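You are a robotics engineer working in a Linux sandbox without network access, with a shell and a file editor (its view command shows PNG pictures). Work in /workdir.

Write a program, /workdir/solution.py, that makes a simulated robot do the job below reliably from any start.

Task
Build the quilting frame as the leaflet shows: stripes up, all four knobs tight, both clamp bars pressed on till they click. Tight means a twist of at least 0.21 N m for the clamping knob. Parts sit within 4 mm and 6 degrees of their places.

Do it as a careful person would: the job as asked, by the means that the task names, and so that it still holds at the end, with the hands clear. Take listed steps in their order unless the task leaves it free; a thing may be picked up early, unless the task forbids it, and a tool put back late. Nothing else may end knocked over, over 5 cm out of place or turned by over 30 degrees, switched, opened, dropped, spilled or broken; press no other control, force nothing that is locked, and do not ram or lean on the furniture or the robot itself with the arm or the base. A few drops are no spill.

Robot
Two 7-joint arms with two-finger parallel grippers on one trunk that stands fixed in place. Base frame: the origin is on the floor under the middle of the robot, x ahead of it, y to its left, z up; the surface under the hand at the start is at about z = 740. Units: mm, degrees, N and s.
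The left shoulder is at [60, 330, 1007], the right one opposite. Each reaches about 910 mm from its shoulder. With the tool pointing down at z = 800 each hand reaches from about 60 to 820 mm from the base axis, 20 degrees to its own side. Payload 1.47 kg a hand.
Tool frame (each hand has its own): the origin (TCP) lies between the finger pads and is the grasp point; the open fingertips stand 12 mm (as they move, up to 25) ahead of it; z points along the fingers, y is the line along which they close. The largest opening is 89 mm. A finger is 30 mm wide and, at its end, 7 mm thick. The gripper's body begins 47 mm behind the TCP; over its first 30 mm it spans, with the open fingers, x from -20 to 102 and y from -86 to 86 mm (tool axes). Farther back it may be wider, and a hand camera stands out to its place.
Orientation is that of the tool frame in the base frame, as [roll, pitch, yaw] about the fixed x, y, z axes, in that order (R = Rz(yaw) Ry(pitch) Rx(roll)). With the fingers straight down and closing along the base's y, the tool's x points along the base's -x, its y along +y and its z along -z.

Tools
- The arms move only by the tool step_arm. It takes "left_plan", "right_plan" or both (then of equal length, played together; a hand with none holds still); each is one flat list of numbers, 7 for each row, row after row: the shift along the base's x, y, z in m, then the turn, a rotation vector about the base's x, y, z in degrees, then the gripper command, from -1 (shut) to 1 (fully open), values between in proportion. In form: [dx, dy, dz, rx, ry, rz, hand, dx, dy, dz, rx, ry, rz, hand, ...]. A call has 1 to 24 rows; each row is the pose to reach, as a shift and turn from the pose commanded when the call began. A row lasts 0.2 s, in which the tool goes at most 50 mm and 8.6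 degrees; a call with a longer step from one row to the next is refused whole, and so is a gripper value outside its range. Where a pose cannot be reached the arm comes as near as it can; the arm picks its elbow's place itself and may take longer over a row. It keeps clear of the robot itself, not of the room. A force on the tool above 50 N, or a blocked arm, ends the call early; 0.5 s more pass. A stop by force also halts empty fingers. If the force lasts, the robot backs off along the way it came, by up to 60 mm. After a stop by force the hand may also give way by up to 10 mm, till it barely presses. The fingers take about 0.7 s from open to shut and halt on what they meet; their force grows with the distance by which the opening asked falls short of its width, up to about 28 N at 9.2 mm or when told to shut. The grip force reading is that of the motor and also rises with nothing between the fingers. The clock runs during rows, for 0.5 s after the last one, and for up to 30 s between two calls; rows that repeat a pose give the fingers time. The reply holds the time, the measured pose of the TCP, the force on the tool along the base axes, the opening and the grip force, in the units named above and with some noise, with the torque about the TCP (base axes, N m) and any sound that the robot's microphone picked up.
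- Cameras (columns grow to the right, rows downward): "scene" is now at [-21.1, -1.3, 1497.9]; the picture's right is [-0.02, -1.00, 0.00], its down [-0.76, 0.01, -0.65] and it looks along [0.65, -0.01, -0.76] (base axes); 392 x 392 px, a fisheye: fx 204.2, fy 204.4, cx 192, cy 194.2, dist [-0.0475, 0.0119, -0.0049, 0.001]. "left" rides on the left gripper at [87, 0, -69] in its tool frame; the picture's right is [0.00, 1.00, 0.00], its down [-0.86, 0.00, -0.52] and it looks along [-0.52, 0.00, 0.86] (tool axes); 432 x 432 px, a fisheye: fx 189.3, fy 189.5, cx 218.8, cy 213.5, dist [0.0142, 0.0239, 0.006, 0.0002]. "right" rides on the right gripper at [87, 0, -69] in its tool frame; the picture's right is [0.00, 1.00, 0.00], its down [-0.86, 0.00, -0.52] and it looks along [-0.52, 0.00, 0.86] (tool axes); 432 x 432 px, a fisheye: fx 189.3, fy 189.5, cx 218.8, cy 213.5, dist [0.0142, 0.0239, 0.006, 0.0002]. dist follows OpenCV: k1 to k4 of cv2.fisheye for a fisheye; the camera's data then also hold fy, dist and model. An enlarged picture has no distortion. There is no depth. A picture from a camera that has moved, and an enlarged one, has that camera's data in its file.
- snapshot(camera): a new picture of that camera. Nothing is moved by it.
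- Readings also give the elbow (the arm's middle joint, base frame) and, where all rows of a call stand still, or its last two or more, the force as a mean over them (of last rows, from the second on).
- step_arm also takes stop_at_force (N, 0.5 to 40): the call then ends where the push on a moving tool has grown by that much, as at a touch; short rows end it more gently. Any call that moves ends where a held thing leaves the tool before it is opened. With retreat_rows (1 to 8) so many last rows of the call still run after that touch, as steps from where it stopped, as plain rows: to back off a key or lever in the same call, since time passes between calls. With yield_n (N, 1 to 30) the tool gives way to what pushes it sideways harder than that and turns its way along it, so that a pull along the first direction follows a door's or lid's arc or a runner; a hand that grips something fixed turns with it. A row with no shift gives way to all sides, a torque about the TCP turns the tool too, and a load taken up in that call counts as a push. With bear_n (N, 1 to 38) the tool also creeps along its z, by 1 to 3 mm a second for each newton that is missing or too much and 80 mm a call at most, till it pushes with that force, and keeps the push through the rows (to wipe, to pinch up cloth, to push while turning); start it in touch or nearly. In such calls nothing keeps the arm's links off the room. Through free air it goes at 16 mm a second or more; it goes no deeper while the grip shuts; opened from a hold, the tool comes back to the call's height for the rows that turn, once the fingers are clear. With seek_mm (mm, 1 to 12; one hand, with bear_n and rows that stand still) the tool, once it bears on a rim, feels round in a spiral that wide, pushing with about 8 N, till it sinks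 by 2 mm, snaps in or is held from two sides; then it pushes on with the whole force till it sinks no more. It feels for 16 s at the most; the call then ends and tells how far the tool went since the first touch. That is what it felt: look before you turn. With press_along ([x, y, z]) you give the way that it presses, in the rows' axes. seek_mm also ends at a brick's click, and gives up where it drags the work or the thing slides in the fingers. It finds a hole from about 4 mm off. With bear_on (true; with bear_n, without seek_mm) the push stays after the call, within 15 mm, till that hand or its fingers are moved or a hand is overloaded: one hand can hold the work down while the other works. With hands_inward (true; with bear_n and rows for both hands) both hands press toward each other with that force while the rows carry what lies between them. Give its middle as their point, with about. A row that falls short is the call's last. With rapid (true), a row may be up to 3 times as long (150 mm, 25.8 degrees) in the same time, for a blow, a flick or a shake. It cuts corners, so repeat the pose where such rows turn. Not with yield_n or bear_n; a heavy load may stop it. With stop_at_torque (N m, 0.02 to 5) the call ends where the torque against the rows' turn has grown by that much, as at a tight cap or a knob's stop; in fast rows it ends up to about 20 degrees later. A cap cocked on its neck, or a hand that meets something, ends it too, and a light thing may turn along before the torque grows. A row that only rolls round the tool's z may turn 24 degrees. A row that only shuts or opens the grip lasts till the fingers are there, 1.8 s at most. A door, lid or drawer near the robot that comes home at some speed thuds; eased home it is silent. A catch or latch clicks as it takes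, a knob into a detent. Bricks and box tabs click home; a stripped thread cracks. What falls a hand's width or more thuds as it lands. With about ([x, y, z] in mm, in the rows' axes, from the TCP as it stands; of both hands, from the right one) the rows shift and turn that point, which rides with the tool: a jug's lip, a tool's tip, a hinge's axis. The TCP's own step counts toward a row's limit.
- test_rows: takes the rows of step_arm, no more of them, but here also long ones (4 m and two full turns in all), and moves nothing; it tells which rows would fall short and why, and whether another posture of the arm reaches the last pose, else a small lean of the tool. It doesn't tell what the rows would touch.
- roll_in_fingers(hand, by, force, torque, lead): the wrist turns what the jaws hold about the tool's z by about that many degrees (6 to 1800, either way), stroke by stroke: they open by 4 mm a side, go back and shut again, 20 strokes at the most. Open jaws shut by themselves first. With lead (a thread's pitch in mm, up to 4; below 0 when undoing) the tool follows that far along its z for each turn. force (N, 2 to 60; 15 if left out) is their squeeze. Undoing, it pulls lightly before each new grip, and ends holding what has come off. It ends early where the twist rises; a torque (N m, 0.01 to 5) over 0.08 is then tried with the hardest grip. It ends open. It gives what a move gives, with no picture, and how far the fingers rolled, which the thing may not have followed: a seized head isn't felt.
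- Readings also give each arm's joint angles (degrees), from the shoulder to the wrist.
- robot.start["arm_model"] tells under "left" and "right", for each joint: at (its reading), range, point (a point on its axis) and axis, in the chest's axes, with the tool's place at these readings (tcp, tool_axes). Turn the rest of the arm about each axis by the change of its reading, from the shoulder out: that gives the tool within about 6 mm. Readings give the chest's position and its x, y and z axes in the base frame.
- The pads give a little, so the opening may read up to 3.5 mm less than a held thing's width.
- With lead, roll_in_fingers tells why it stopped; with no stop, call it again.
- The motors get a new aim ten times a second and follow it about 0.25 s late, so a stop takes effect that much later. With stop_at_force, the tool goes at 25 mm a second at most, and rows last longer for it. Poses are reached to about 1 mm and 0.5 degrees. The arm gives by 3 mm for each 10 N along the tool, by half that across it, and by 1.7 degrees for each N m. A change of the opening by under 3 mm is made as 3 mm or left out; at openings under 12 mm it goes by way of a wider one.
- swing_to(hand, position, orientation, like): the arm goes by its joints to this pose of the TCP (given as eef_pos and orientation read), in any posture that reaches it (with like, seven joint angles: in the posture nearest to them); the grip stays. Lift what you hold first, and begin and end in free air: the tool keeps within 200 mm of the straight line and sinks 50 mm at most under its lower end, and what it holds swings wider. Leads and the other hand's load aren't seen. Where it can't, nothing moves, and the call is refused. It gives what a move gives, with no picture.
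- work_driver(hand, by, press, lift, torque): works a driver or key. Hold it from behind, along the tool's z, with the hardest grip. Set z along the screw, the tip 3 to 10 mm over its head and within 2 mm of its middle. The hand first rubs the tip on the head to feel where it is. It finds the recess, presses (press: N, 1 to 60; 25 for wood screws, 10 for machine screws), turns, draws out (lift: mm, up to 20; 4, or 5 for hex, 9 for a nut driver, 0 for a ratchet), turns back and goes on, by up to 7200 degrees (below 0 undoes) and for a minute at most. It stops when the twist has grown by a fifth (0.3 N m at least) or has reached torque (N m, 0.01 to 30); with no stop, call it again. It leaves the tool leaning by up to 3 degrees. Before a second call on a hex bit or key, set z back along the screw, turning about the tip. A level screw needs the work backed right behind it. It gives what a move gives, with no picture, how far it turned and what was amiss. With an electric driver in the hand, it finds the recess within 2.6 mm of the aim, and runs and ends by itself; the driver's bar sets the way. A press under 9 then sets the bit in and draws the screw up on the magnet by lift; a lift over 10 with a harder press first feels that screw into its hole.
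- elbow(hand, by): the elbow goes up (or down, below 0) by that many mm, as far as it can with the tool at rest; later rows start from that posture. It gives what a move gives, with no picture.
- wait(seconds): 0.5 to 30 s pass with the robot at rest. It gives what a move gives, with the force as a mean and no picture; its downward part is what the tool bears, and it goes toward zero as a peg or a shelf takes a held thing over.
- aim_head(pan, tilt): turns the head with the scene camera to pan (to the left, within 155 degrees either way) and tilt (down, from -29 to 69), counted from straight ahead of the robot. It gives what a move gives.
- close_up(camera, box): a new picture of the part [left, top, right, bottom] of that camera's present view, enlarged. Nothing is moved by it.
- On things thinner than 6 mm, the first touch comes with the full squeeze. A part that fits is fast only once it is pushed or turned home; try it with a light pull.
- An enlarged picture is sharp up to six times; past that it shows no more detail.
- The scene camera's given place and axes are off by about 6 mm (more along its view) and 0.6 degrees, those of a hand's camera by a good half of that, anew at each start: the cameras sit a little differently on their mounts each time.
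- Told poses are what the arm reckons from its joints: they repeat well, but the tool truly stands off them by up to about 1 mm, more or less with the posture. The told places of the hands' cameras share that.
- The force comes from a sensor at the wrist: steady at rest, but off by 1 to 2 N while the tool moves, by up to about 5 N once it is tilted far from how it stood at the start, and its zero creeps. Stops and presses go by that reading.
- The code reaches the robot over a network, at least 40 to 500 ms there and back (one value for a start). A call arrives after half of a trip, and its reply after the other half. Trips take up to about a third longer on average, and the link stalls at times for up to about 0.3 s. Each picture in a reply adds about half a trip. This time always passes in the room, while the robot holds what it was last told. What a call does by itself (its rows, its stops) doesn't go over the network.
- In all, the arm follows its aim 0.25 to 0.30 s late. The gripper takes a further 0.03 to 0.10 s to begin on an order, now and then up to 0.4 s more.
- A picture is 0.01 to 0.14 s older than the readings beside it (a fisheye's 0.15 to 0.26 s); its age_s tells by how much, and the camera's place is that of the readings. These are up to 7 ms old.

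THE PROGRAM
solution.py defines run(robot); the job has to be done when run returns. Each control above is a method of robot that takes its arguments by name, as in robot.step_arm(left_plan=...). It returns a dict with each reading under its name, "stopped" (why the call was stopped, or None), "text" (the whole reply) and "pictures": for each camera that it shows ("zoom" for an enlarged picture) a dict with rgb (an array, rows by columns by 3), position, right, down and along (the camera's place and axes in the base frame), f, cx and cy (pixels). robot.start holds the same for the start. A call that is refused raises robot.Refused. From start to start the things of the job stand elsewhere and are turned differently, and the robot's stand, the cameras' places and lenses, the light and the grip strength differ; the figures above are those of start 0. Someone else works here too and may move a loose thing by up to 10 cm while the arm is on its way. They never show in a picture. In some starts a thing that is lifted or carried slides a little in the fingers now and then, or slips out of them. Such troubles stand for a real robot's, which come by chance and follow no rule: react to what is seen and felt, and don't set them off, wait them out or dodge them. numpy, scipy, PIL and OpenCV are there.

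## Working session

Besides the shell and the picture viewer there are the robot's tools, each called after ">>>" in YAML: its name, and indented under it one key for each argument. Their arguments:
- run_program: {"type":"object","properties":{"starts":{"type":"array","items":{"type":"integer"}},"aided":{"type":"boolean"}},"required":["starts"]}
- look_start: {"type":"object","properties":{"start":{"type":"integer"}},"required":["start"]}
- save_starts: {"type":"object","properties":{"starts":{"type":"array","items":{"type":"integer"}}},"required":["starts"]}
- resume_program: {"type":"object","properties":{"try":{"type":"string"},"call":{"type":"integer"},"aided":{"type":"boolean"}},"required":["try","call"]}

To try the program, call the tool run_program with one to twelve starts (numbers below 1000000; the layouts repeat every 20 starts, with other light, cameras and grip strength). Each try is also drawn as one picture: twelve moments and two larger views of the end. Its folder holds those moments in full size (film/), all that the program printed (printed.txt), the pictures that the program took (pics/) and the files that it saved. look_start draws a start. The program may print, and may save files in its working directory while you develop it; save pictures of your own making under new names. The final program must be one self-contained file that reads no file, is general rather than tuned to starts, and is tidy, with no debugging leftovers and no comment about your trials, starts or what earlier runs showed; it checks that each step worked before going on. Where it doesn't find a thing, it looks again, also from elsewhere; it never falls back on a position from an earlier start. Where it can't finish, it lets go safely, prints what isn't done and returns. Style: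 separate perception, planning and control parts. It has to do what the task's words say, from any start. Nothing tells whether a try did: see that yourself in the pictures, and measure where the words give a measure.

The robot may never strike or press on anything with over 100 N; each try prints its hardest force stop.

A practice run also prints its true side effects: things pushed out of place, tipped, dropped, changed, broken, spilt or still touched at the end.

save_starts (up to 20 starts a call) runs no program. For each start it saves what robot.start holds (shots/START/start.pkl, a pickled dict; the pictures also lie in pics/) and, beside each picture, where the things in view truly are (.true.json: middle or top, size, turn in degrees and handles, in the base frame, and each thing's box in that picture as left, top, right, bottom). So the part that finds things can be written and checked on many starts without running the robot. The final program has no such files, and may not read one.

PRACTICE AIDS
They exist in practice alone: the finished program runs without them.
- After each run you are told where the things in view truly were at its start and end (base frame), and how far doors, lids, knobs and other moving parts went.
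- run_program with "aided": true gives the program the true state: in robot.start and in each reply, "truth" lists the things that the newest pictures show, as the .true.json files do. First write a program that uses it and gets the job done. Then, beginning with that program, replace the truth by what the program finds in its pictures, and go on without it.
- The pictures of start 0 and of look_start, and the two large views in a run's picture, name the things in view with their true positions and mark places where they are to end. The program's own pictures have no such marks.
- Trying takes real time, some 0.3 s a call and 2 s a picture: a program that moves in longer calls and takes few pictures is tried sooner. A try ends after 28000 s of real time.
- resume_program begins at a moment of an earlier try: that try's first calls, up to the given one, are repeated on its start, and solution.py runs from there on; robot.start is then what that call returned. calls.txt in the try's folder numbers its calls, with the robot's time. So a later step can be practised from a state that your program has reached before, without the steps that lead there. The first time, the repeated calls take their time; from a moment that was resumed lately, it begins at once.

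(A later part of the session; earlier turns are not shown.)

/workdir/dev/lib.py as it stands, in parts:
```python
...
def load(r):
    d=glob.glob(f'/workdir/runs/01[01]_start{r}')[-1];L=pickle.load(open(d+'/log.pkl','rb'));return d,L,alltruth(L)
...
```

View /workdir/start0/pics/000_scene.png

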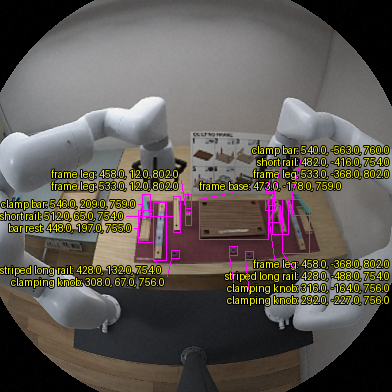

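```bash
cd /workdir; cat truths.py; python3 - <<'E'
import json,glob,numpy as np
for s in range(20):
    T={}
    for f in glob.glob(f'shots/{s}/pics/*.true.json'):
        j=json.load(open(f))
        L=j if isinstance(j,list) else j.get('things',j)
        for t in L: T[(t['name'],tuple(t['centre']))]=t
    B=[t for t in T.values() if t['name']=='frame base'][0]
    b=np.array(B['centre'])
    out=f"S{s} base {B['centre'][:2]} y{B['yaw']}"
    for n,a in(('frame leg','L'),('short rail','S'),('striped long rail','R'),('clamping knob','K'),('clamp bar','B'),('bar rest','r')):
        out+=' '+a+':'+' '.join(f"({t['centre'][0]-b[0]:.0f},{t['centre'][1]-b[1]:.0f}"+(f",z{t['centre'][2]:.0f}" if a in 'B' or t['tilt'] else '')+(f",y{t['yaw']}" if a in 'SRBr' else '')+(f",t{t['tilt']}" if t['tilt'] else '')+')' for t in T.values() if t['name']==n)
    print(out)
E
```

```text
import json,sys
def truth(s):
    T={}
    for c in ('scene','left','right'):
        for t in json.load(open(f'shots/{s}/pics/000_{c}.true.json'))['things']:
            T[(t['name'],tuple(t['centre']))]=t
    return [T[k] for k in sorted(T)]
if __name__=='__main__':
  for s in map(int,sys.argv[1:]):
    print('start',s)
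    for t in truth(s):
        print('  ',t['name'],t['centre'],t['size'],t['yaw'],t['tilt'],t['foot_top_z'],{k:v for k,v in t.items() if k not in('name','centre','size','yaw','tilt','foot_top_z','box')} or '')
S0 base [473.0, -178.0] y-90.0 L:(60,190) (60,-190) (-15,190) (-15,-190) S:(39,243,y-177.0) (9,-238,y-1.0) R:(-45,310,y0.0) (-45,-310,y0.0) K:(-165,245) (-157,14) (-181,-49) (-219,-121,z755,t90) B:(73,387,z759,y16.0,t11) (67,-385,z760,y-173.0,t12) r:(-25,375,y-90.0)
S1 base [437.0, -65.0] y87.0 L:(47,169) (40,-211) (-28,170) (-35,-209) S:(-17,230,y-1.0) (-26,-270,y-1.0) R:(-55,291,y-1.0) (-67,-329,y-1.0) K:(-162,-145) (-92,-198) (-206,113) (-216,-86) B:(26,372,z763,y-12.0,t6) (1,-425,z756,y-24.0,t7) r:(-34,356,y-91.0)
S2 base [570.0, -126.0] y-90.0 L:(61,190) (58,-190) (-14,190) (-17,-190) S:(-4,250,y0.0) (-7,-250,y0.0) R:(-43,310,y0.0) (-48,-310,y0.0) K:(-141,-10) (-157,98) (-161,173) (-194,-173) B:(23,398,z760,y151.0,t13) (-81,-380,z764,y11.0,t2) r:
S3 base [570.0, 14.0] y-88.0 L:(54,192) (65,-188) (-21,190) (-10,-190) S:(-12,250,y2.0) (2,-250,y2.0) R:(-54,309,y2.0) (-37,-311,y2.0) K:(-179,202) (-186,-8) (-164,101) (-181,46) B:(-10,405,z756,y-139.0,t7) (-86,-432,z750,y176.0,t90) r:(-36,374,y-88.0)
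S4 base [412.0, -54.0] y-90.0 L:(60,190) (60,-190) (-15,190) (-15,-190) S:(-5,250,y0.0) (-5,-250,y0.0) R:(-160,346,y89.0) (-45,-310,y0.0) K:(-110,198) (-66,-206) (-195,161) (-128,17) B:(-32,400,z756,y-151.0,t8) (-116,-365,z763,y6.0,t5) r:(-25,375,y-90.0)
S5 base [518.0, -37.0] y-89.0 L:(58,190) (62,-190) (-17,189) (-13,-191) S:(48,258,y175.0) (-2,-250,y1.0) R:(-48,309,y1.0) (24,-299,y-177.0) K:(-211,-80,z753,t48) (-142,-10) (-196,-14) (-184,-192) B:(-29,407,z756,y161.0,t7) (-17,-421,z751,y177.0,t93) r:(-29,374,y-89.0)
S6 base [475.0, 24.0] y-90.0 L:(61,189) (59,-191) (-14,190) (-16,-190) S:(-14,278,y-18.0) (-6,-250,y0.0) R:(-206,182,z751,y-90.0,t25) (-46,-310,y0.0) K:(-136,89) (-155,183) (-151,30) (-187,-99) B:(-129,378,z762,y-157.0,t4) (-81,-412,z756,y26.0,t7) r:
S7 base [573.0, -28.0] y-90.0 L:(60,190) (60,-190) (-15,190) (-15,-190) S:(-149,234,y-2.0) (-5,-250,y0.0) R:(-45,310,y0.0) (99,-301,y176.0) K:(26,244) (-193,-164) (-174,35) (-66,-181) B:(-97,425,z757,y51.0,t93) (-55,-430,z754,y27.0,t5) r:(-25,375,y-90.0)
S8 base [527.0, -23.0] y-90.0 L:(59,191) (61,-189) (-16,190) (-14,-190) S:(-6,250,y0.0) (-3,-250,y0.0) R:(-46,310,y0.0) (-43,-310,y0.0) K:(-195,-226) (-151,-97) (-142,112) (-109,-179) B:(34,415,z754,y156.0,t5) (-71,-447,z750,y165.0,t180) r:(-26,375,y-90.0)
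S9 base [516.0, -103.0] y-92.0 L:(65,189) (55,-191) (-10,191) (-20,-189) S:(2,250,y-2.0) (-11,-249,y-2.0) R:(-36,311,y-2.0) (-53,-308,y-2.0) K:(-191,97) (-186,193) (-102,-201) (-192,-104) B:(21,430,z750,y16.0) (-57,-440,z748,y-164.0,t45) r:
S10 base [563.0, -45.0] y-90.0 L:(59,190) (61,-190) (-16,190) (-14,-190) S:(-6,250,y0.0) (-18,-252,y-177.0) R:(28,303,y2.0) (-43,-310,y0.0) K:(-188,-25) (-178,-260) (-117,-175) (-199,84) B:(-39,357,z764,y177.0) (-118,-391,z762,y13.0,t5) r:(-28,375,y-90.0)
S11 base [415.0, -82.0] y-88.0 L:(53,192) (67,-188) (-22,189) (-8,-191) S:(-14,249,y2.0) (4,-250,y2.0) R:(-57,308,y2.0) (-33,-312,y2.0) K:(-140,80) (-174,203) (-198,-46) (-175,-126) B:(68,379,z758,y-11.0,t10) (48,-412,z756,y134.0,t7) r:(-39,374,y-88.0)
S12 base [505.0, -19.0] y-89.0 L:(58,191) (62,-189) (-17,190) (-13,-190) S:(-8,250,y1.0) (-3,-250,y1.0) R:(-48,310,y1.0) (-42,-310,y1.0) K:(-155,165) (-178,-95) (-136,216) (-187,-266) B:(-83,379,z764,y-18.0,t2) (47,-373,z764,y-13.0) r:
S13 base [423.0, -163.0] y-89.0 L:(57,191) (63,-189) (-18,190) (-12,-190) S:(33,258,y-5.0) (-108,-252,y-5.0) R:(-161,346,y91.0) (-40,-310,y1.0) K:(-124,-45) (-212,142,z753,t48) (-209,-111,z753,t48) (-157,32) B:(77,388,z758,y-174.0,t9) (55,-414,z754,y-135.0,t5) r:(-31,375,y-89.0)
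S14 base [418.0, -52.0] y-90.0 L:(60,190) (60,-190) (-15,190) (-15,-190) S:(-5,250,y0.0) (-5,-250,y0.0) R:(-45,310,y0.0) (-44,-310,y0.0) K:(-175,28) (-185,252) (-164,112) (-169,-167) B:(34,420,z756,y81.0,t32) (-45,-400,z757,y-38.0,t9) r:
S15 base [564.0, -71.0] y-89.0 L:(57,191) (63,-189) (-18,189) (-12,-190) S:(-9,250,y1.0) (-1,-250,y1.0) R:(26,300,y177.0) (-40,-311,y1.0) K:(-153,167) (-174,221) (-152,-235) (-129,-92) B:(50,417,z757,y-15.0,t102) (1,-409,z757,y-147.0,t9) r:(-31,374,y-89.0)
S16 base [558.0, -169.0] y-88.0 L:(54,192) (66,-188) (-21,189) (-8,-191) S:(-13,250,y2.0) (3,-250,y2.0) R:(-55,308,y2.0) (-35,-311,y2.0) K:(-63,200) (-191,-34) (-73,-206) (-186,57) B:(-5,426,z750,y-174.0,t90) (-12,-376,z764,y2.0) r:
S17 base [563.0, -80.0] y-91.0 L:(62,190) (58,-190) (-13,190) (-17,-190) S:(-63,251,y-6.0) (-8,-250,y-1.0) R:(-42,311,y-1.0) (40,-431,y2.0) K:(-156,-194) (-187,-77) (-90,-190) (-152,-254) B:(-88,428,z756,y127.0,t7) (-16,-316,z758,y10.0) r:(-21,376,y-91.0)
S18 base [468.0, 30.0] y-89.0 L:(58,190) (62,-190) (-17,189) (-13,-191) S:(-59,247,y180.0) (-3,-251,y1.0) R:(63,306,y0.0) (-42,-311,y1.0) K:(-220,76,z755,t90) (-82,-188) (-128,147) (-149,-199) B:(4,419,z750,y-177.0) (8,-367,z763,y165.0,t1) r:
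S19 base [473.0, -128.0] y-90.0 L:(60,190) (60,-190) (-15,190) (-15,-190) S:(54,259,y-8.0) (-5,-250,y0.0) R:(-45,310,y0.0) (-45,-310,y0.0) K:(-208,46,z753,t37) (-147,-222) (-209,-84,z752,t33) (-132,24) B:(49,390,z764,y-18.0) (-85,-419,z759,y123.0,t18) r:(-25,375,y-90.0)
```

```bash
cd /workdir/dev; export OMP_NUM_THREADS=1 OPENBLAS_NUM_THREADS=1; time python3 t_survey.py
```

```text
3 mat[-2.07 -0.99] 2 |base 79 /18 |long  97 94 /15 |leg 93 90 84 79 /68 |short 92 91 /39 |knob 96 94 90 86 /50 |clamp 96 81(5) /37 |bar r 86 83 /39 |leafl 53 [185.  15.] 12 24s
8 mat[0.01 0.17] 0 |base 82 /17 |long  98 97 |leg 86 86 86 82 /49 |short 96 92 /52 |knob 99 98 94 93 /47 |clamp 82 76 /61 |bar r 87 83 /48 |leafl 62 [148. -40.] 1 23s
20 mat[-2.05  0.05] -0 |base 72 /21 |long  99 98 |leg 91 85 85 81 /53 |short 90 88 /44 |knob 91(5) 91 91 66(6) /51 |clamp 92 85(8) /54 |bar r 80 78 /43 |leafl 60 [153. -34.] -1 23s
25 mat[-2.26 -0.81] 0 |base 81 /13 |long  96 95 /30 |leg 90 89 81 79 /52 |short 94 88 /45 |knob 97 93 90 83 /46 |clamp 91 77 /68 |bar r 78 71 /27 |leafl 49 [176. -14.] -8 24s
26 mat[-1.83 -0.48] -1 |base 68 /16 |long  98 97 |leg 89 87 86 81 /62 |short 97 93 /51 |knob 99 98 96 95 /43 |clamp 99 98 |bar r 80 75 /34 |leafl 52 [162. -64.] 5 23s
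27 mat[-0.79  1.7 ] -0 |base 79 /14 |long  97 94 |leg 91 90 88 86 /57 |short 95 94 /54 |knob 97 96 96 92 /52 |clamp 94 87(6) /50 |bar r 82 79 /37 |leafl 72 [173.  27.] -12 24s
29 mat[-1.38  2.05] -2 |base 73 /26 |long  97 96 |leg 90 88 88 81 /59 |short 96 92 /38 |knob 98 97 96 94(6) /64 |clamp 82 72 /69 |bar r 80 76 /40 |leafl 55 [172.  26.] -6 23s
33 mat[-2.91 -1.23] 1 |base 72 /25 |long  99 90 /62 |leg 90 89 85 84 /58 |short 95 94 /63 |knob 98 94 85 82 /43 |clamp 99 70 /33 |bar r 80 79 /52 |leafl 70 [177. -44.] 6 23s
34 mat[-1.31  0.22] 0 |base 73 /26 |long  96 92 /50 |leg 89 88 85 79 /40 |short 93 91 /52 |knob 96 95 94 93 /55 |clamp 93 88 /14 |bar r 72 72 /43 |leafl 44 [177. -57.] 3 24s
35 mat[-2.45 -0.94] 1 |base 71 /16 |long  93 92 /30 |leg 91 86 84 78 /59 |short 92 90 /44 |knob 97 92 91(6) 90 /51 |clamp 96 92 /35 |bar r 76 75 /28 |leafl 66 [174.  11.] -8 24s
36 mat[ 0.08 -1.63] 2 |base 78 /32 |long  98 98 /40 |leg 93 87 86 84 /69 |short 94 92 /46 |knob 98 97 94 89 /68 |clamp 98 87 /49 |bar r 79 45(229) /45 |leafl 78 [177.  77.] -10 24s
37 mat[-1.54  0.96] -1 |base 77 /27 |long  98 87 /15 |leg 90 89 86 79 /55 |short 98 92 /43 |knob 99 96 95 92 /42 |clamp 99 94 /32 |bar r 83 76 /42 |leafl 59 [142. -13.] -2 24s
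38 mat[-0.07  1.41] 0 |base 67 /26 |long  94 90 /41 |leg 91 88 86 76 /48 |short 95 91 /47 |knob 95 93 90 75(12) /70 |clamp 90 88 /51 |bar r 81 40(148) /36 |leafl 50 [ 157. -121.] -2 24s
39 mat[-2.21  0.47] -0 |base 65 /27 |long  97 97 /44 |leg 91 87 85 83 /68 |short 93 92 /52 |knob 98 96 92 91 /75 |clamp 90 73 /23 |bar r 79 75 /38 |leafl 57 [160.  -1.] -7 23s
real	3m8.995s
user	5m27.827s
sys	0m0.576s
```

View /workdir/m0.png

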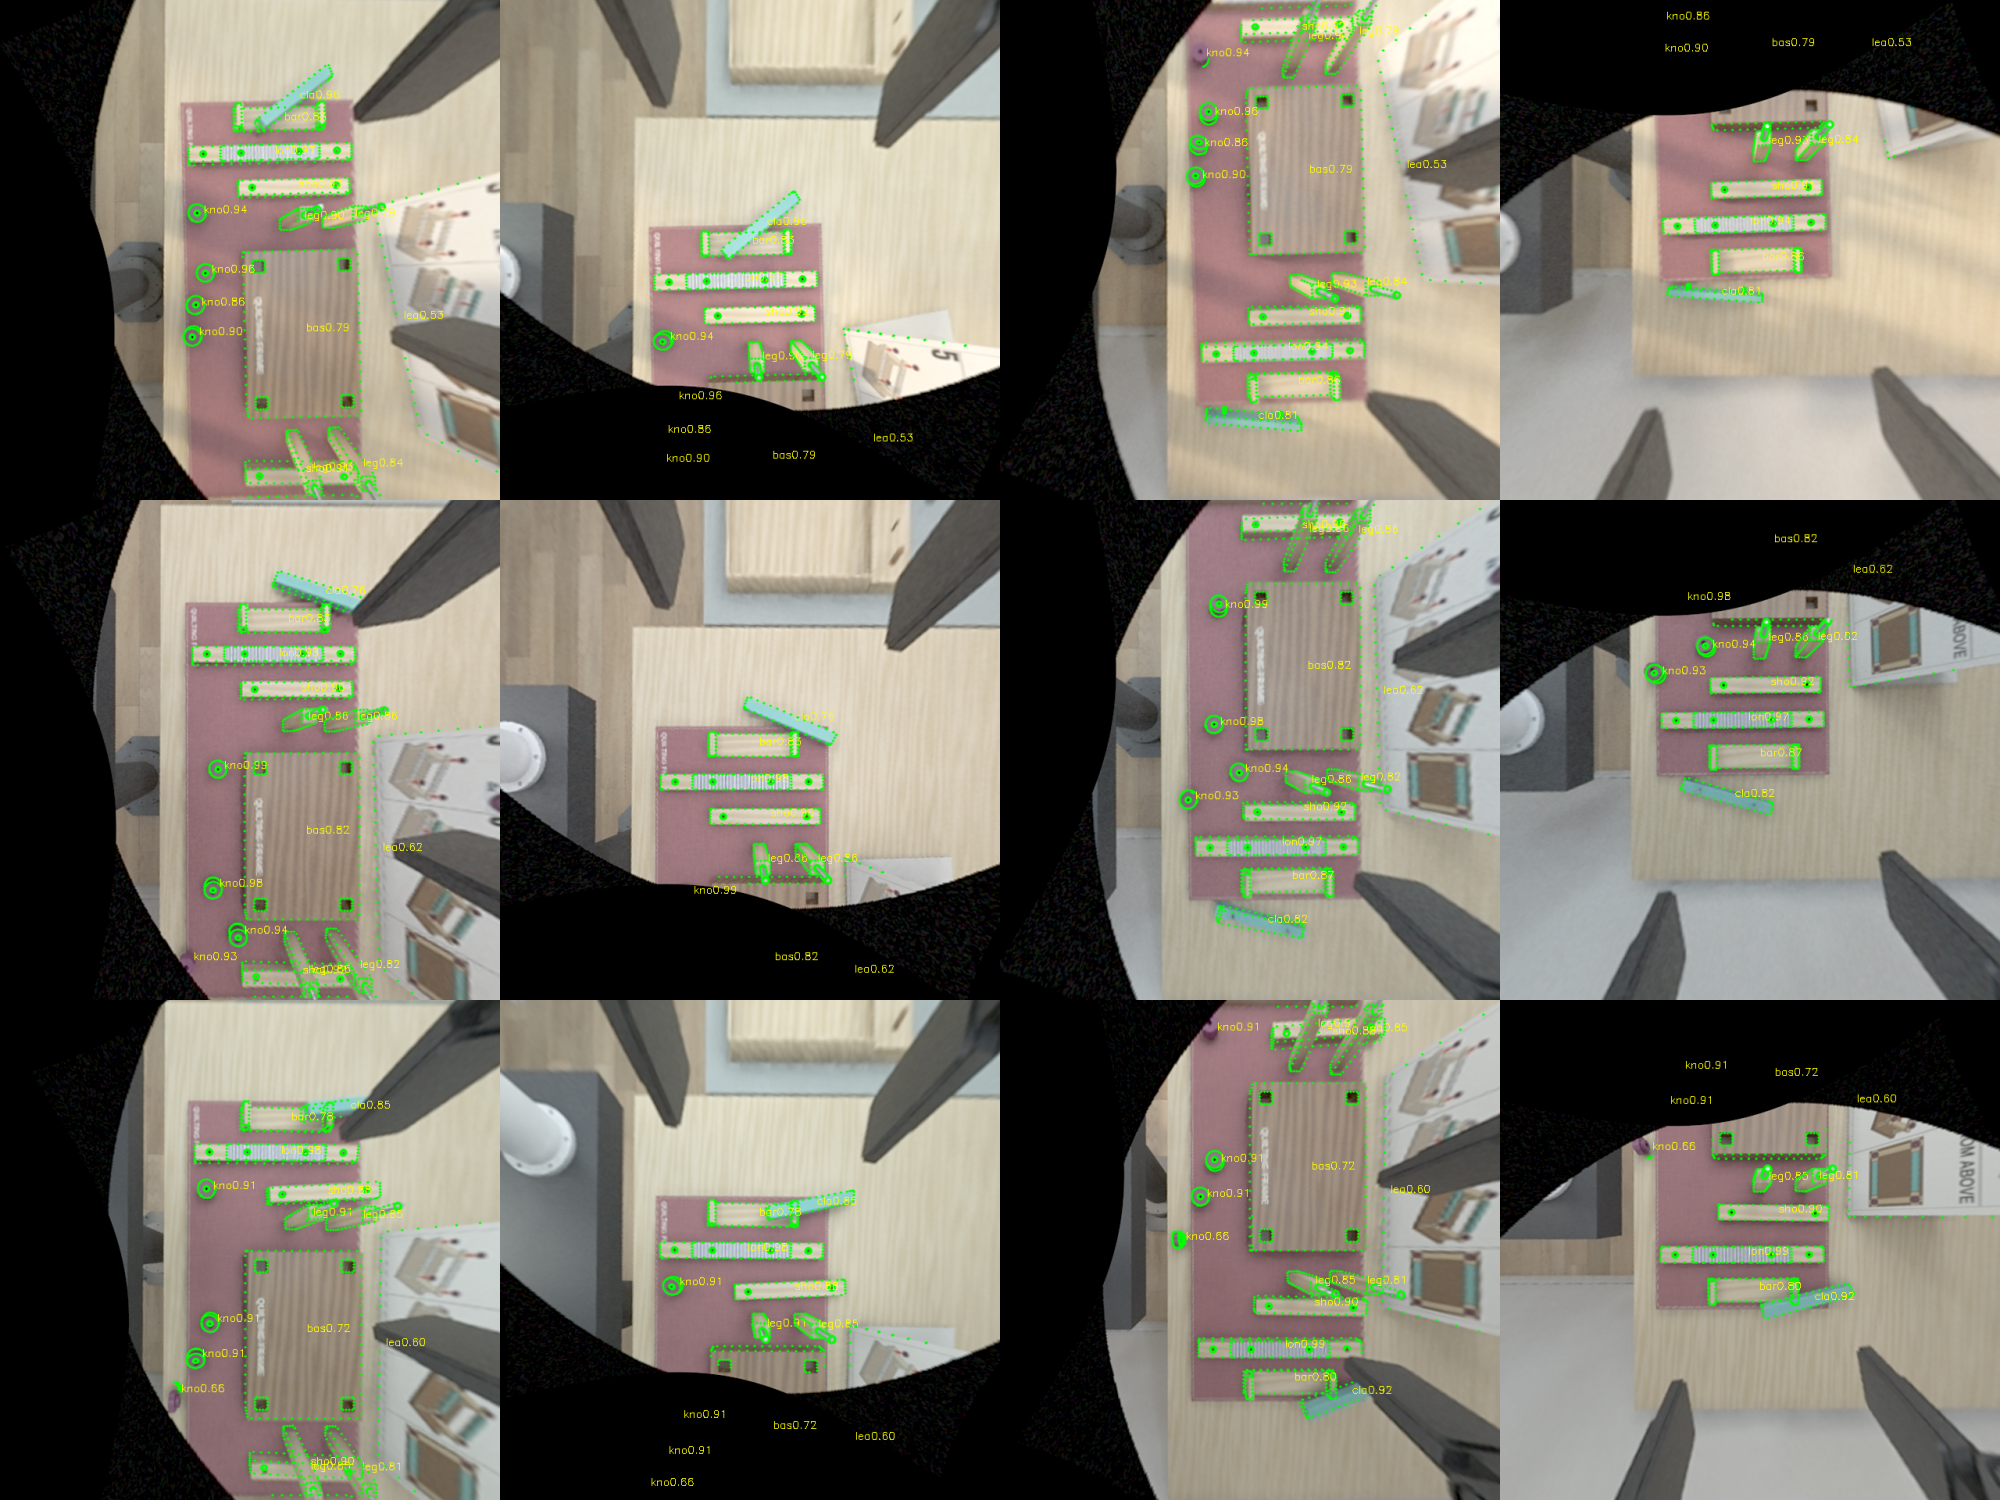

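```bash
cd /workdir; python3 - <<'E'
import pickle
s=pickle.load(open('shots/0/start.pkl','rb'))
for k,v in s.items():
    if k not in('pictures','text'): print(k,v)
print(s['text'])
for s_ in range(20):
    s=pickle.load(open(f'shots/{s_}/start.pkl','rb'))
    print(s_,s['left_eef_pos'],s['left_orientation'],s['left_joint angles'][-1],s['right_eef_pos'],s['right_orientation'],s['right_joint angles'][-1], s['chest position'])
E
```

```text
stopped None
time_s 0.0
left_eef_pos [452.4, 98.0, 1022.7]
left_orientation [180.0, 0.1, 180.0]
left_ft_force [0.0, 0.0, 0.0]
left_wrist_torque [0.0, 0.0, 0.0]
left_opening 88.8
left_gripper_force 0.1
left_joint angles [27.3, -4.3, 3.2, 112.6, 0.2, 71.7, -149.5]
left_elbow [85.0, 313.9, 1302.9]
right_eef_pos [467.5, -290.7, 1034.0]
right_orientation [-180.0, 0.0, -179.9]
right_ft_force [0.0, 0.0, 0.0]
right_wrist_torque [0.0, 0.0, 0.0]
right_opening 88.8
right_gripper_force 0.0
right_joint angles [66.9, -23.9, -51.8, 119.3, -19.1, 76.7, -157.9]
right_elbow [63.0, -428.0, 1288.0]
chest position [-0.1, -0.1, 1006.9]
chest axes [[1.0, 0.0004, 0.0], [-0.0004, 1.0, 0.0], [0.0, 0.0, 1.0]]
head pan, tilt [-0.9, 49.8]
arm_model {'left': {'at': [27.32, -4.32, 3.2, 112.56, 0.18, 71.67, -149.53], 'range': [[-175.0, 175.0], [-116.0, 118.0], [-175.0, 175.0], [-3.0, 181.0], [-175.0, 175.0], [-95.0, 178.0], [-175.0, 175.0]], 'point': [[60.0, 330.0, 0.0], [60.0, 330.0, 0.0], [40.4, 340.1, 292.2], [85.5, 313.5, 296.1], [386.7, 136.1, 262.4], [386.7, 136.1, 262.4], [452.4, 97.7, 165.5]], 'axis': [[0.0, 0.0, -1.0], [0.459, 0.8884, 0.0], [0.0669, -0.0345, -0.9972], [0.5078, 0.8615, 0.0042], [-0.8188, 0.4811, 0.3132], [0.507, 0.862, 0.0013], [-0.0018, -0.0005, 1.0]], 'slides': [False, False, False, False, False, False, False], 'tcp': [452.6, 97.7, 15.7],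 'tool_axes': [[-1.0, -0.0002, -0.0018], [-0.0002, 1.0, 0.0005], [0.0018, 0.0005, -1.0]]}, 'right': {'at': [66.92, -23.87, -51.81, 119.32, -19.11, 76.72, -157.86], 'range': [[-175.0, 175.0], [-116.0, 118.0], [-175.0, 175.0], [-3.0, 181.0], [-175.0, 175.0], [-95.0, 178.0], [-175.0, 175.0]], 'point': [[60.0, -330.0, 0.0], [60.0, -330.0, 0.0], [13.5, -439.1, 267.9], [63.1, -427.9, 281.1], [397.0, -319.3, 273.7], [397.0, -319.3, 273.7], [467.4, -290.6, 176.7]], 'axis': [[0.0, 0.0, 1.0], [-0.92, 0.3919, 0.0], [-0.1586, -0.3723, 0.9145], [-0.2871, 0.9036, 0.318], [0.9013, 0.3672, -0.2298], [-0.3774, 0.926, -0.0005], [0.0002, -0.0005, -1.0]], 'slides': [False, False, False, False, False, False, False], 'tcp': [467.4, -290.7, 26.9], 'tool_axes': [[-1.0, -0.0006, -0.0002], [-0.0006, 1.0, -0.0005], [0.0002, -0.0005, -1.0]]}}
time_s: 0.0
left_eef_pos: [452.4, 98.0, 1022.7]
left_orientation: [180.0, 0.1, 180.0]
left_ft_force: [0.0, 0.0, 0.0]
left_wrist_torque: [0.0, 0.0, 0.0]
left_opening: 88.8
left_gripper_force: 0.1
left_joint angles: [27.3, -4.3, 3.2, 112.6, 0.2, 71.7, -149.5]
left_elbow: [85.0, 313.9, 1302.9]
right_eef_pos: [467.5, -290.7, 1034.0]
right_orientation: [-180.0, 0.0, -179.9]
right_ft_force: [0.0, 0.0, 0.0]
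right_wrist_torque: [0.0, 0.0, 0.0]
right_opening: 88.8
right_gripper_force: 0.0
right_joint angles: [66.9, -23.9, -51.8, 119.3, -19.1, 76.7, -157.9]
right_elbow: [63.0, -428.0, 1288.0]
chest position: [-0.1, -0.1, 1006.9]
chest axes: [[1.0, 0.0004, 0.0], [-0.0004, 1.0, 0.0], [0.0, 0.0, 1.0]]
head pan, tilt: [-0.9, 49.8]
0 [452.4, 98.0, 1022.7] [180.0, 0.1, 180.0] -149.5 [467.5, -290.7, 1034.0] [-180.0, 0.0, -179.9] -157.9 [-0.1, -0.1, 1006.9]
1 [446.1, 122.5, 992.6] [-180.0, 0.0, -180.0] -150.5 [408.3, -218.0, 1071.5] [-180.0, 0.0, 180.0] -139.1 [-0.0, -0.1, 1007.0]
2 [387.0, 64.0, 1071.4] [-179.9, 0.1, -179.9] -141.1 [387.3, -252.5, 1070.2] [180.0, 0.0, -179.9] -139.4 [-0.0, -0.1, 1007.1]
3 [383.8, 259.1, 1079.1] [180.0, 0.0, -179.9] -143.7 [388.7, -56.2, 1099.3] [179.9, 0.0, -180.0] -140.7 [0.1, -0.0, 1007.0]
4 [447.5, 255.1, 1008.4] [180.0, 0.0, -180.0] -147.2 [446.0, -123.6, 1010.6] [-180.0, 0.1, -179.9] -150.4 [-0.1, 0.0, 1007.0]
5 [423.8, 185.8, 1022.2] [-180.0, -0.1, -179.9] -154.2 [435.5, -228.1, 1010.1] [180.0, 0.0, -180.0] -130.5 [0.0, 0.1, 1006.9]
6 [381.0, 262.9, 1101.1] [180.0, 0.1, 180.0] -154.1 [390.0, -36.7, 1046.9] [180.0, 0.0, -180.0] -138.8 [-0.0, 0.1, 1007.0]
7 [472.7, 250.1, 995.4] [179.8, 0.2, 179.9] -145.1 [441.4, -139.0, 1056.0] [-180.0, 0.1, -179.9] -142.1 [0.1, 0.2, 1007.0]
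8 [429.4, 173.6, 1078.7] [-180.0, 0.0, -179.9] -153.6 [366.1, -138.4, 1093.3] [-180.0, 0.0, -179.9] -139.5 [0.0, -0.1, 1007.0]
9 [377.2, 102.9, 1090.6] [180.0, 0.0, -180.0] -142.6 [403.1, -227.1, 1078.4] [180.0, 0.0, -179.9] -139.1 [-0.0, -0.1, 1007.0]
10 [409.1, 216.7, 1032.2] [-179.9, 0.0, -180.0] -155.9 [366.5, -139.0, 1086.9] [180.0, 0.1, -180.0] -139.3 [-0.1, -0.1, 1006.9]
11 [439.1, 144.6, 999.0] [-179.8, -0.1, -179.9] -151.9 [433.3, -163.8, 1059.0] [-180.0, 0.1, -180.0] -139.5 [0.1, 0.1, 1007.1]
12 [422.4, 189.1, 1023.6] [180.0, 0.2, -179.9] -143.7 [451.0, -102.7, 1025.0] [180.0, 0.0, -180.0] -149.9 [-0.0, 0.1, 1007.0]
13 [376.1, 109.1, 1100.6] [-180.0, 0.0, 180.0] -141.0 [407.5, -276.9, 1100.8] [-179.9, 0.0, -179.7] -140.2 [-0.2, 0.0, 1007.0]
14 [450.3, 221.0, 1089.9] [-180.0, 0.0, -179.9] -153.5 [420.3, -194.1, 1038.6] [-179.9, 0.1, -180.0] -138.2 [0.3, 0.1, 1006.9]
15 [449.2, 222.5, 1058.0] [-180.0, -0.1, -180.0] -151.1 [428.4, -174.2, 1046.8] [-179.9, 0.0, -179.9] -138.8 [-0.0, 0.2, 1007.0]
16 [431.2, 170.2, 1077.6] [-179.9, 0.0, -179.9] -153.4 [425.1, -182.4, 1037.1] [-180.0, 0.0, -180.0] -139.4 [-0.1, -0.0, 1006.8]
17 [435.7, 156.1, 997.4] [180.0, 0.0, -180.0] -152.5 [481.9, -275.8, 1007.6] [180.0, -0.1, -179.8] -157.7 [-0.1, 0.1, 1007.1]
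18 [386.9, 253.7, 1056.9] [180.0, 0.0, 180.0] -138.1 [459.4, -51.8, 1038.6] [-180.0, 0.0, -179.8] -145.2 [0.0, -0.1, 1007.1]
19 [444.4, 128.8, 999.2] [180.0, 0.0, -179.9] -150.3 [407.0, -219.6, 1085.5] [-180.0, -0.1, -179.8] -139.4 [-0.1, 0.2, 1006.9]
```

```bash
cd /workdir; cut -c1-230 runs/009_start0/printed.txt | tail -48; head -12 runs/009_start0/calls.txt | cut -c1-200; python3 -c "
import json;print(json.load(open('runs/011_start20/pics/004_zoom.json')));print(json.load(open('runs/011_start20/pics/003_left.json')))"; nproc; df -h /workdir | tail -1; python3 -c "import numpy,scipy,cv2,sys;print(numpy.__version__,scipy.__version__,cv2.__version__,sys.version)"
```

```text
row 2 steps farther than a row can; nothing moved
back r t 413.6 [396.7, -294.1, 889.2] [180.0, 0.1, -179.9] F [0.6, 0.0, -0.1] T [0.01, 0.09, 0.0] op 42.0 0.1 
fwd r t 418.1 [397.2, -294.1, 888.1] [-179.9, -0.1, -140.2] F [0.8, -0.2, -0.2] T [0.01, 0.05, 0.02] op 30.8 28.1 
row 2 steps farther than a row can; nothing moved
back r t 423.0 [397.0, -293.6, 887.4] [179.9, -0.1, -180.0] F [0.7, 0.0, -0.2] T [-0.01, 0.11, 0.0] op 42.0 0.0 
fwd r t 427.5 [397.1, -294.0, 885.9] [179.9, 0.0, -140.0] F [0.5, -0.3, -0.4] T [-0.01, 0.12, 0.03] op 30.8 27.7 
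row 2 steps farther than a row can; nothing moved
back r t 431.6 [396.9, -293.8, 886.1] [180.0, 0.2, -179.7] F [0.8, -0.1, -0.4] T [0.01, 0.12, 0.0] op 41.5 0.0 
fwd r t 436.2 [397.2, -293.8, 885.1] [179.9, -0.1, -140.0] F [-0.1, -0.4, -0.4] T [0.04, 0.18, 0.03] op 30.0 28.2 
row 2 steps farther than a row can; nothing moved
back r t 440.3 [396.7, -293.5, 885.1] [-179.9, 0.0, -179.6] F [0.5, 0.0, -0.2] T [0.0, 0.08, 0.0] op 42.5 0.0 
fwd r t 444.9 [397.1, -294.0, 883.9] [180.0, 0.1, -140.3] F [0.4, -0.1, -0.2] T [0.04, 0.12, 0.04] op 30.8 28.0 
row 2 steps farther than a row can; nothing moved
back r t 448.9 [396.8, -294.0, 884.3] [-179.9, 0.0, -179.9] F [0.4, -0.3, -0.4] T [0.03, 0.07, 0.01] op 42.0 0.1 
fwd r t 453.5 [396.9, -293.5, 882.3] [179.8, 0.0, -68.6] F [0.7, 2.5, -0.3] T [0.04, 0.12, -0.13] op 30.0 27.7 stopped in row 14 (right hand): the torque grew by the amount asked; the commanded pose is now the measured one
tot 2170.2
still r t 454.6 [396.9, -293.5, 882.3] [179.8, 0.0, -68.4] F [0.8, 2.4, -0.3] T [0.12, 0.09, -0.07] op 30.0 27.4 
slow r t 455.9 [397.0, -293.5, 882.3] [179.8, 0.0, -72.1] F [0.4, 2.5, -0.3] T [0.01, 0.11, 0.19] op 30.0 27.6 
still r t 457.0 [397.0, -293.5, 882.3] [179.8, 0.0, -72.2] F [0.4, 2.6, -0.2] T [-0.01, 0.11, 0.15] op 30.0 28.2 
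slow r t 458.3 [397.0, -293.4, 882.3] [179.8, 0.0, -76.0] F [0.6, 0.1, -0.1] T [0.12, 0.11, 0.26] op 30.0 28.2 
still r t 459.4 [397.0, -293.4, 882.3] [179.8, 0.0, -76.0] F [0.7, 0.3, -0.1] T [-0.03, 0.08, 0.03] op 30.0 27.6 
slow r t 460.8 [397.0, -293.5, 882.3] [179.8, 0.1, -79.6] F [0.8, 2.8, -0.3] T [0.04, 0.12, 0.35] op 30.0 28.0 
still r t 461.9 [397.0, -293.5, 882.3] [179.8, 0.1, -79.8] F [0.8, 2.6, -0.3] T [0.05, 0.12, 0.29] op 30.0 27.8 
slow r t 463.2 [397.1, -293.5, 882.3] [179.8, 0.1, -83.6] F [0.8, 2.5, -0.3] T [0.02, 0.08, 0.4] op 30.0 28.3 
still r t 464.3 [397.1, -293.5, 882.3] [179.8, 0.1, -83.7] F [0.7, 2.7, -0.3] T [-0.07, 0.06, 0.24] op 30.0 28.0 
slow r t 465.6 [397.1, -293.5, 882.3] [179.9, 0.1, -87.6] F [0.9, -0.1, -0.3] T [0.02, 0.09, 0.37] op 30.0 27.6 
still r t 466.7 [397.1, -293.5, 882.3] [179.9, 0.1, -87.7] F [0.8, -0.1, -0.3] T [-0.03, 0.08, 0.28] op 30.0 28.3 
slow r t 468.0 [397.1, -293.7, 882.3] [179.9, 0.2, -91.3] F [0.8, -0.4, -0.3] T [-0.01, 0.08, 0.43] op 30.0 28.0 
still r t 469.1 [397.1, -293.7, 882.3] [179.9, 0.2, -91.5] F [0.7, -0.8, -0.2] T [-0.04, 0.08, 0.32] op 30.0 27.6 
slow r t 470.4 [397.2, -293.5, 882.3] [179.9, 0.1, -95.2] F [0.8, 0.4, -0.3] T [0.0, 0.08, 0.52] op 30.0 27.4 
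still r t 471.5 [397.2, -293.5, 882.3] [179.9, 0.1, -95.4] F [0.7, 0.7, -0.3] T [-0.02, 0.07, 0.38] op 30.0 27.9 
open r t 472.6 [397.2, -293.6, 882.3] [179.9, 0.1, -96.4] F [0.5, 0.0, -0.3] T [-0.01, 0.08, 0.0] op 50.5 0.2 
[([397.0, -295.0, 861.0], -3.0, 0)]
 l t 492.3 [350.5, 50.3, 1049.6] [130.4, 0.0, -89.8] F [0.7, 1.1, -1.1] T [-0.08, 0.13, 0.15] op 20.5 28.2 
[([333.0, 50.0, 1035.0], 90.0, 53), ([540.0, -563.0, 760.0], -173.0, 12)]
[([396.0, -179.0, 877.0], 90.0, 3)]
 l t 498.9 [396.3, -179.1, 900.5] [-179.9, 0.0, -89.6] F [-0.8, -0.2, -0.9] T [0.06, -0.1, 0.02] op 20.5 28.0 
touch l t 501.8 [396.8, -179.6, 880.5] [-179.6, 0.1, -89.6] F [-0.7, 0.7, 1.5] T [0.09, -0.25, 0.03] op 20.0 27.6 stopped in row 10 (left hand): FORCE
[([397.0, -179.0, 857.0], 91.0, 1)]
bear12 l t 504.0 [397.0, -179.6, 878.4] [-179.6, -0.1, -89.4] F [-3.4, 5.5, 11.6] T [0.16, -0.08, 0.07] op 20.0 28.1 heard: snap
[([397.0, -179.0, 855.0], 91.0, 0)]
bear20 l t 506.1 [397.0, -179.9, 878.3] [-179.6, -0.1, -89.4] F [-5.2, 7.2, 19.8] T [0.31, -0.02, 0.08] op 20.0 27.7 
[([397.0, -180.0, 855.0], 91.0, 0)]
bear28 l t 508.3 [397.1, -180.1, 878.3] [-179.6, -0.1, -89.4] F [-6.7, 11.2, 27.6] T [0.39, 0.13, 0.08] op 20.0 28.0 
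[([397.0, -180.0, 855.0], 91.0, 0)]
bear35 l t 510.5 [397.2, -180.3, 878.2] [-179.6, -0.1, -89.4] F [-6.9, 13.5, 33.3] T [0.5, 0.2, 0.03] op 20.0 27.9 
[([397.0, -180.0, 855.0], 91.0, 0)]
[([397.0, -180.0, 855.0], 91.0, 0)]
1 2.0 s step_arm
2 4.0 s step_arm
3 6.1 s step_arm
4 8.5 s step_arm
5 9.3 s step_arm
6 11.1 s step_arm
7 12.8 s step_arm
8 14.8 s step_arm
9 16.5 s step_arm
10 18.5 s step_arm
11 20.2 s step_arm
12 22.1 s step_arm
{'position': [323.0, -47.1, 1040.1], 'right': [-0.173, 0.9849, -0.0029], 'down': [0.8412, 0.1493, 0.5196], 'along': [0.5122, 0.0875, -0.8544], 'f': 309.0, 'cx': 65.3, 'cy': 215.8, 'age_s': 0.23}
{'position': [323.0, -47.1, 1040.0], 'right': [-0.1731, 0.9849, -0.0028], 'down': [0.8412, 0.1494, 0.5196], 'along': [0.5122, 0.0876, -0.8544], 'f': 189.3, 'cx': 218.8, 'cy': 213.5, 'fy': 189.5, 'dist': [0.0142, 0.0239, 0.006, 0.0002], 'model': 'fisheye', 'age_s': 0.23}
2
/dev/vda        252G  1.9G   80G   3% /
2.3.5 1.16.1 4.12.0 3.13.15 (main, Aug  5 2026, 12:25:43) [GCC 15.3.0]
```

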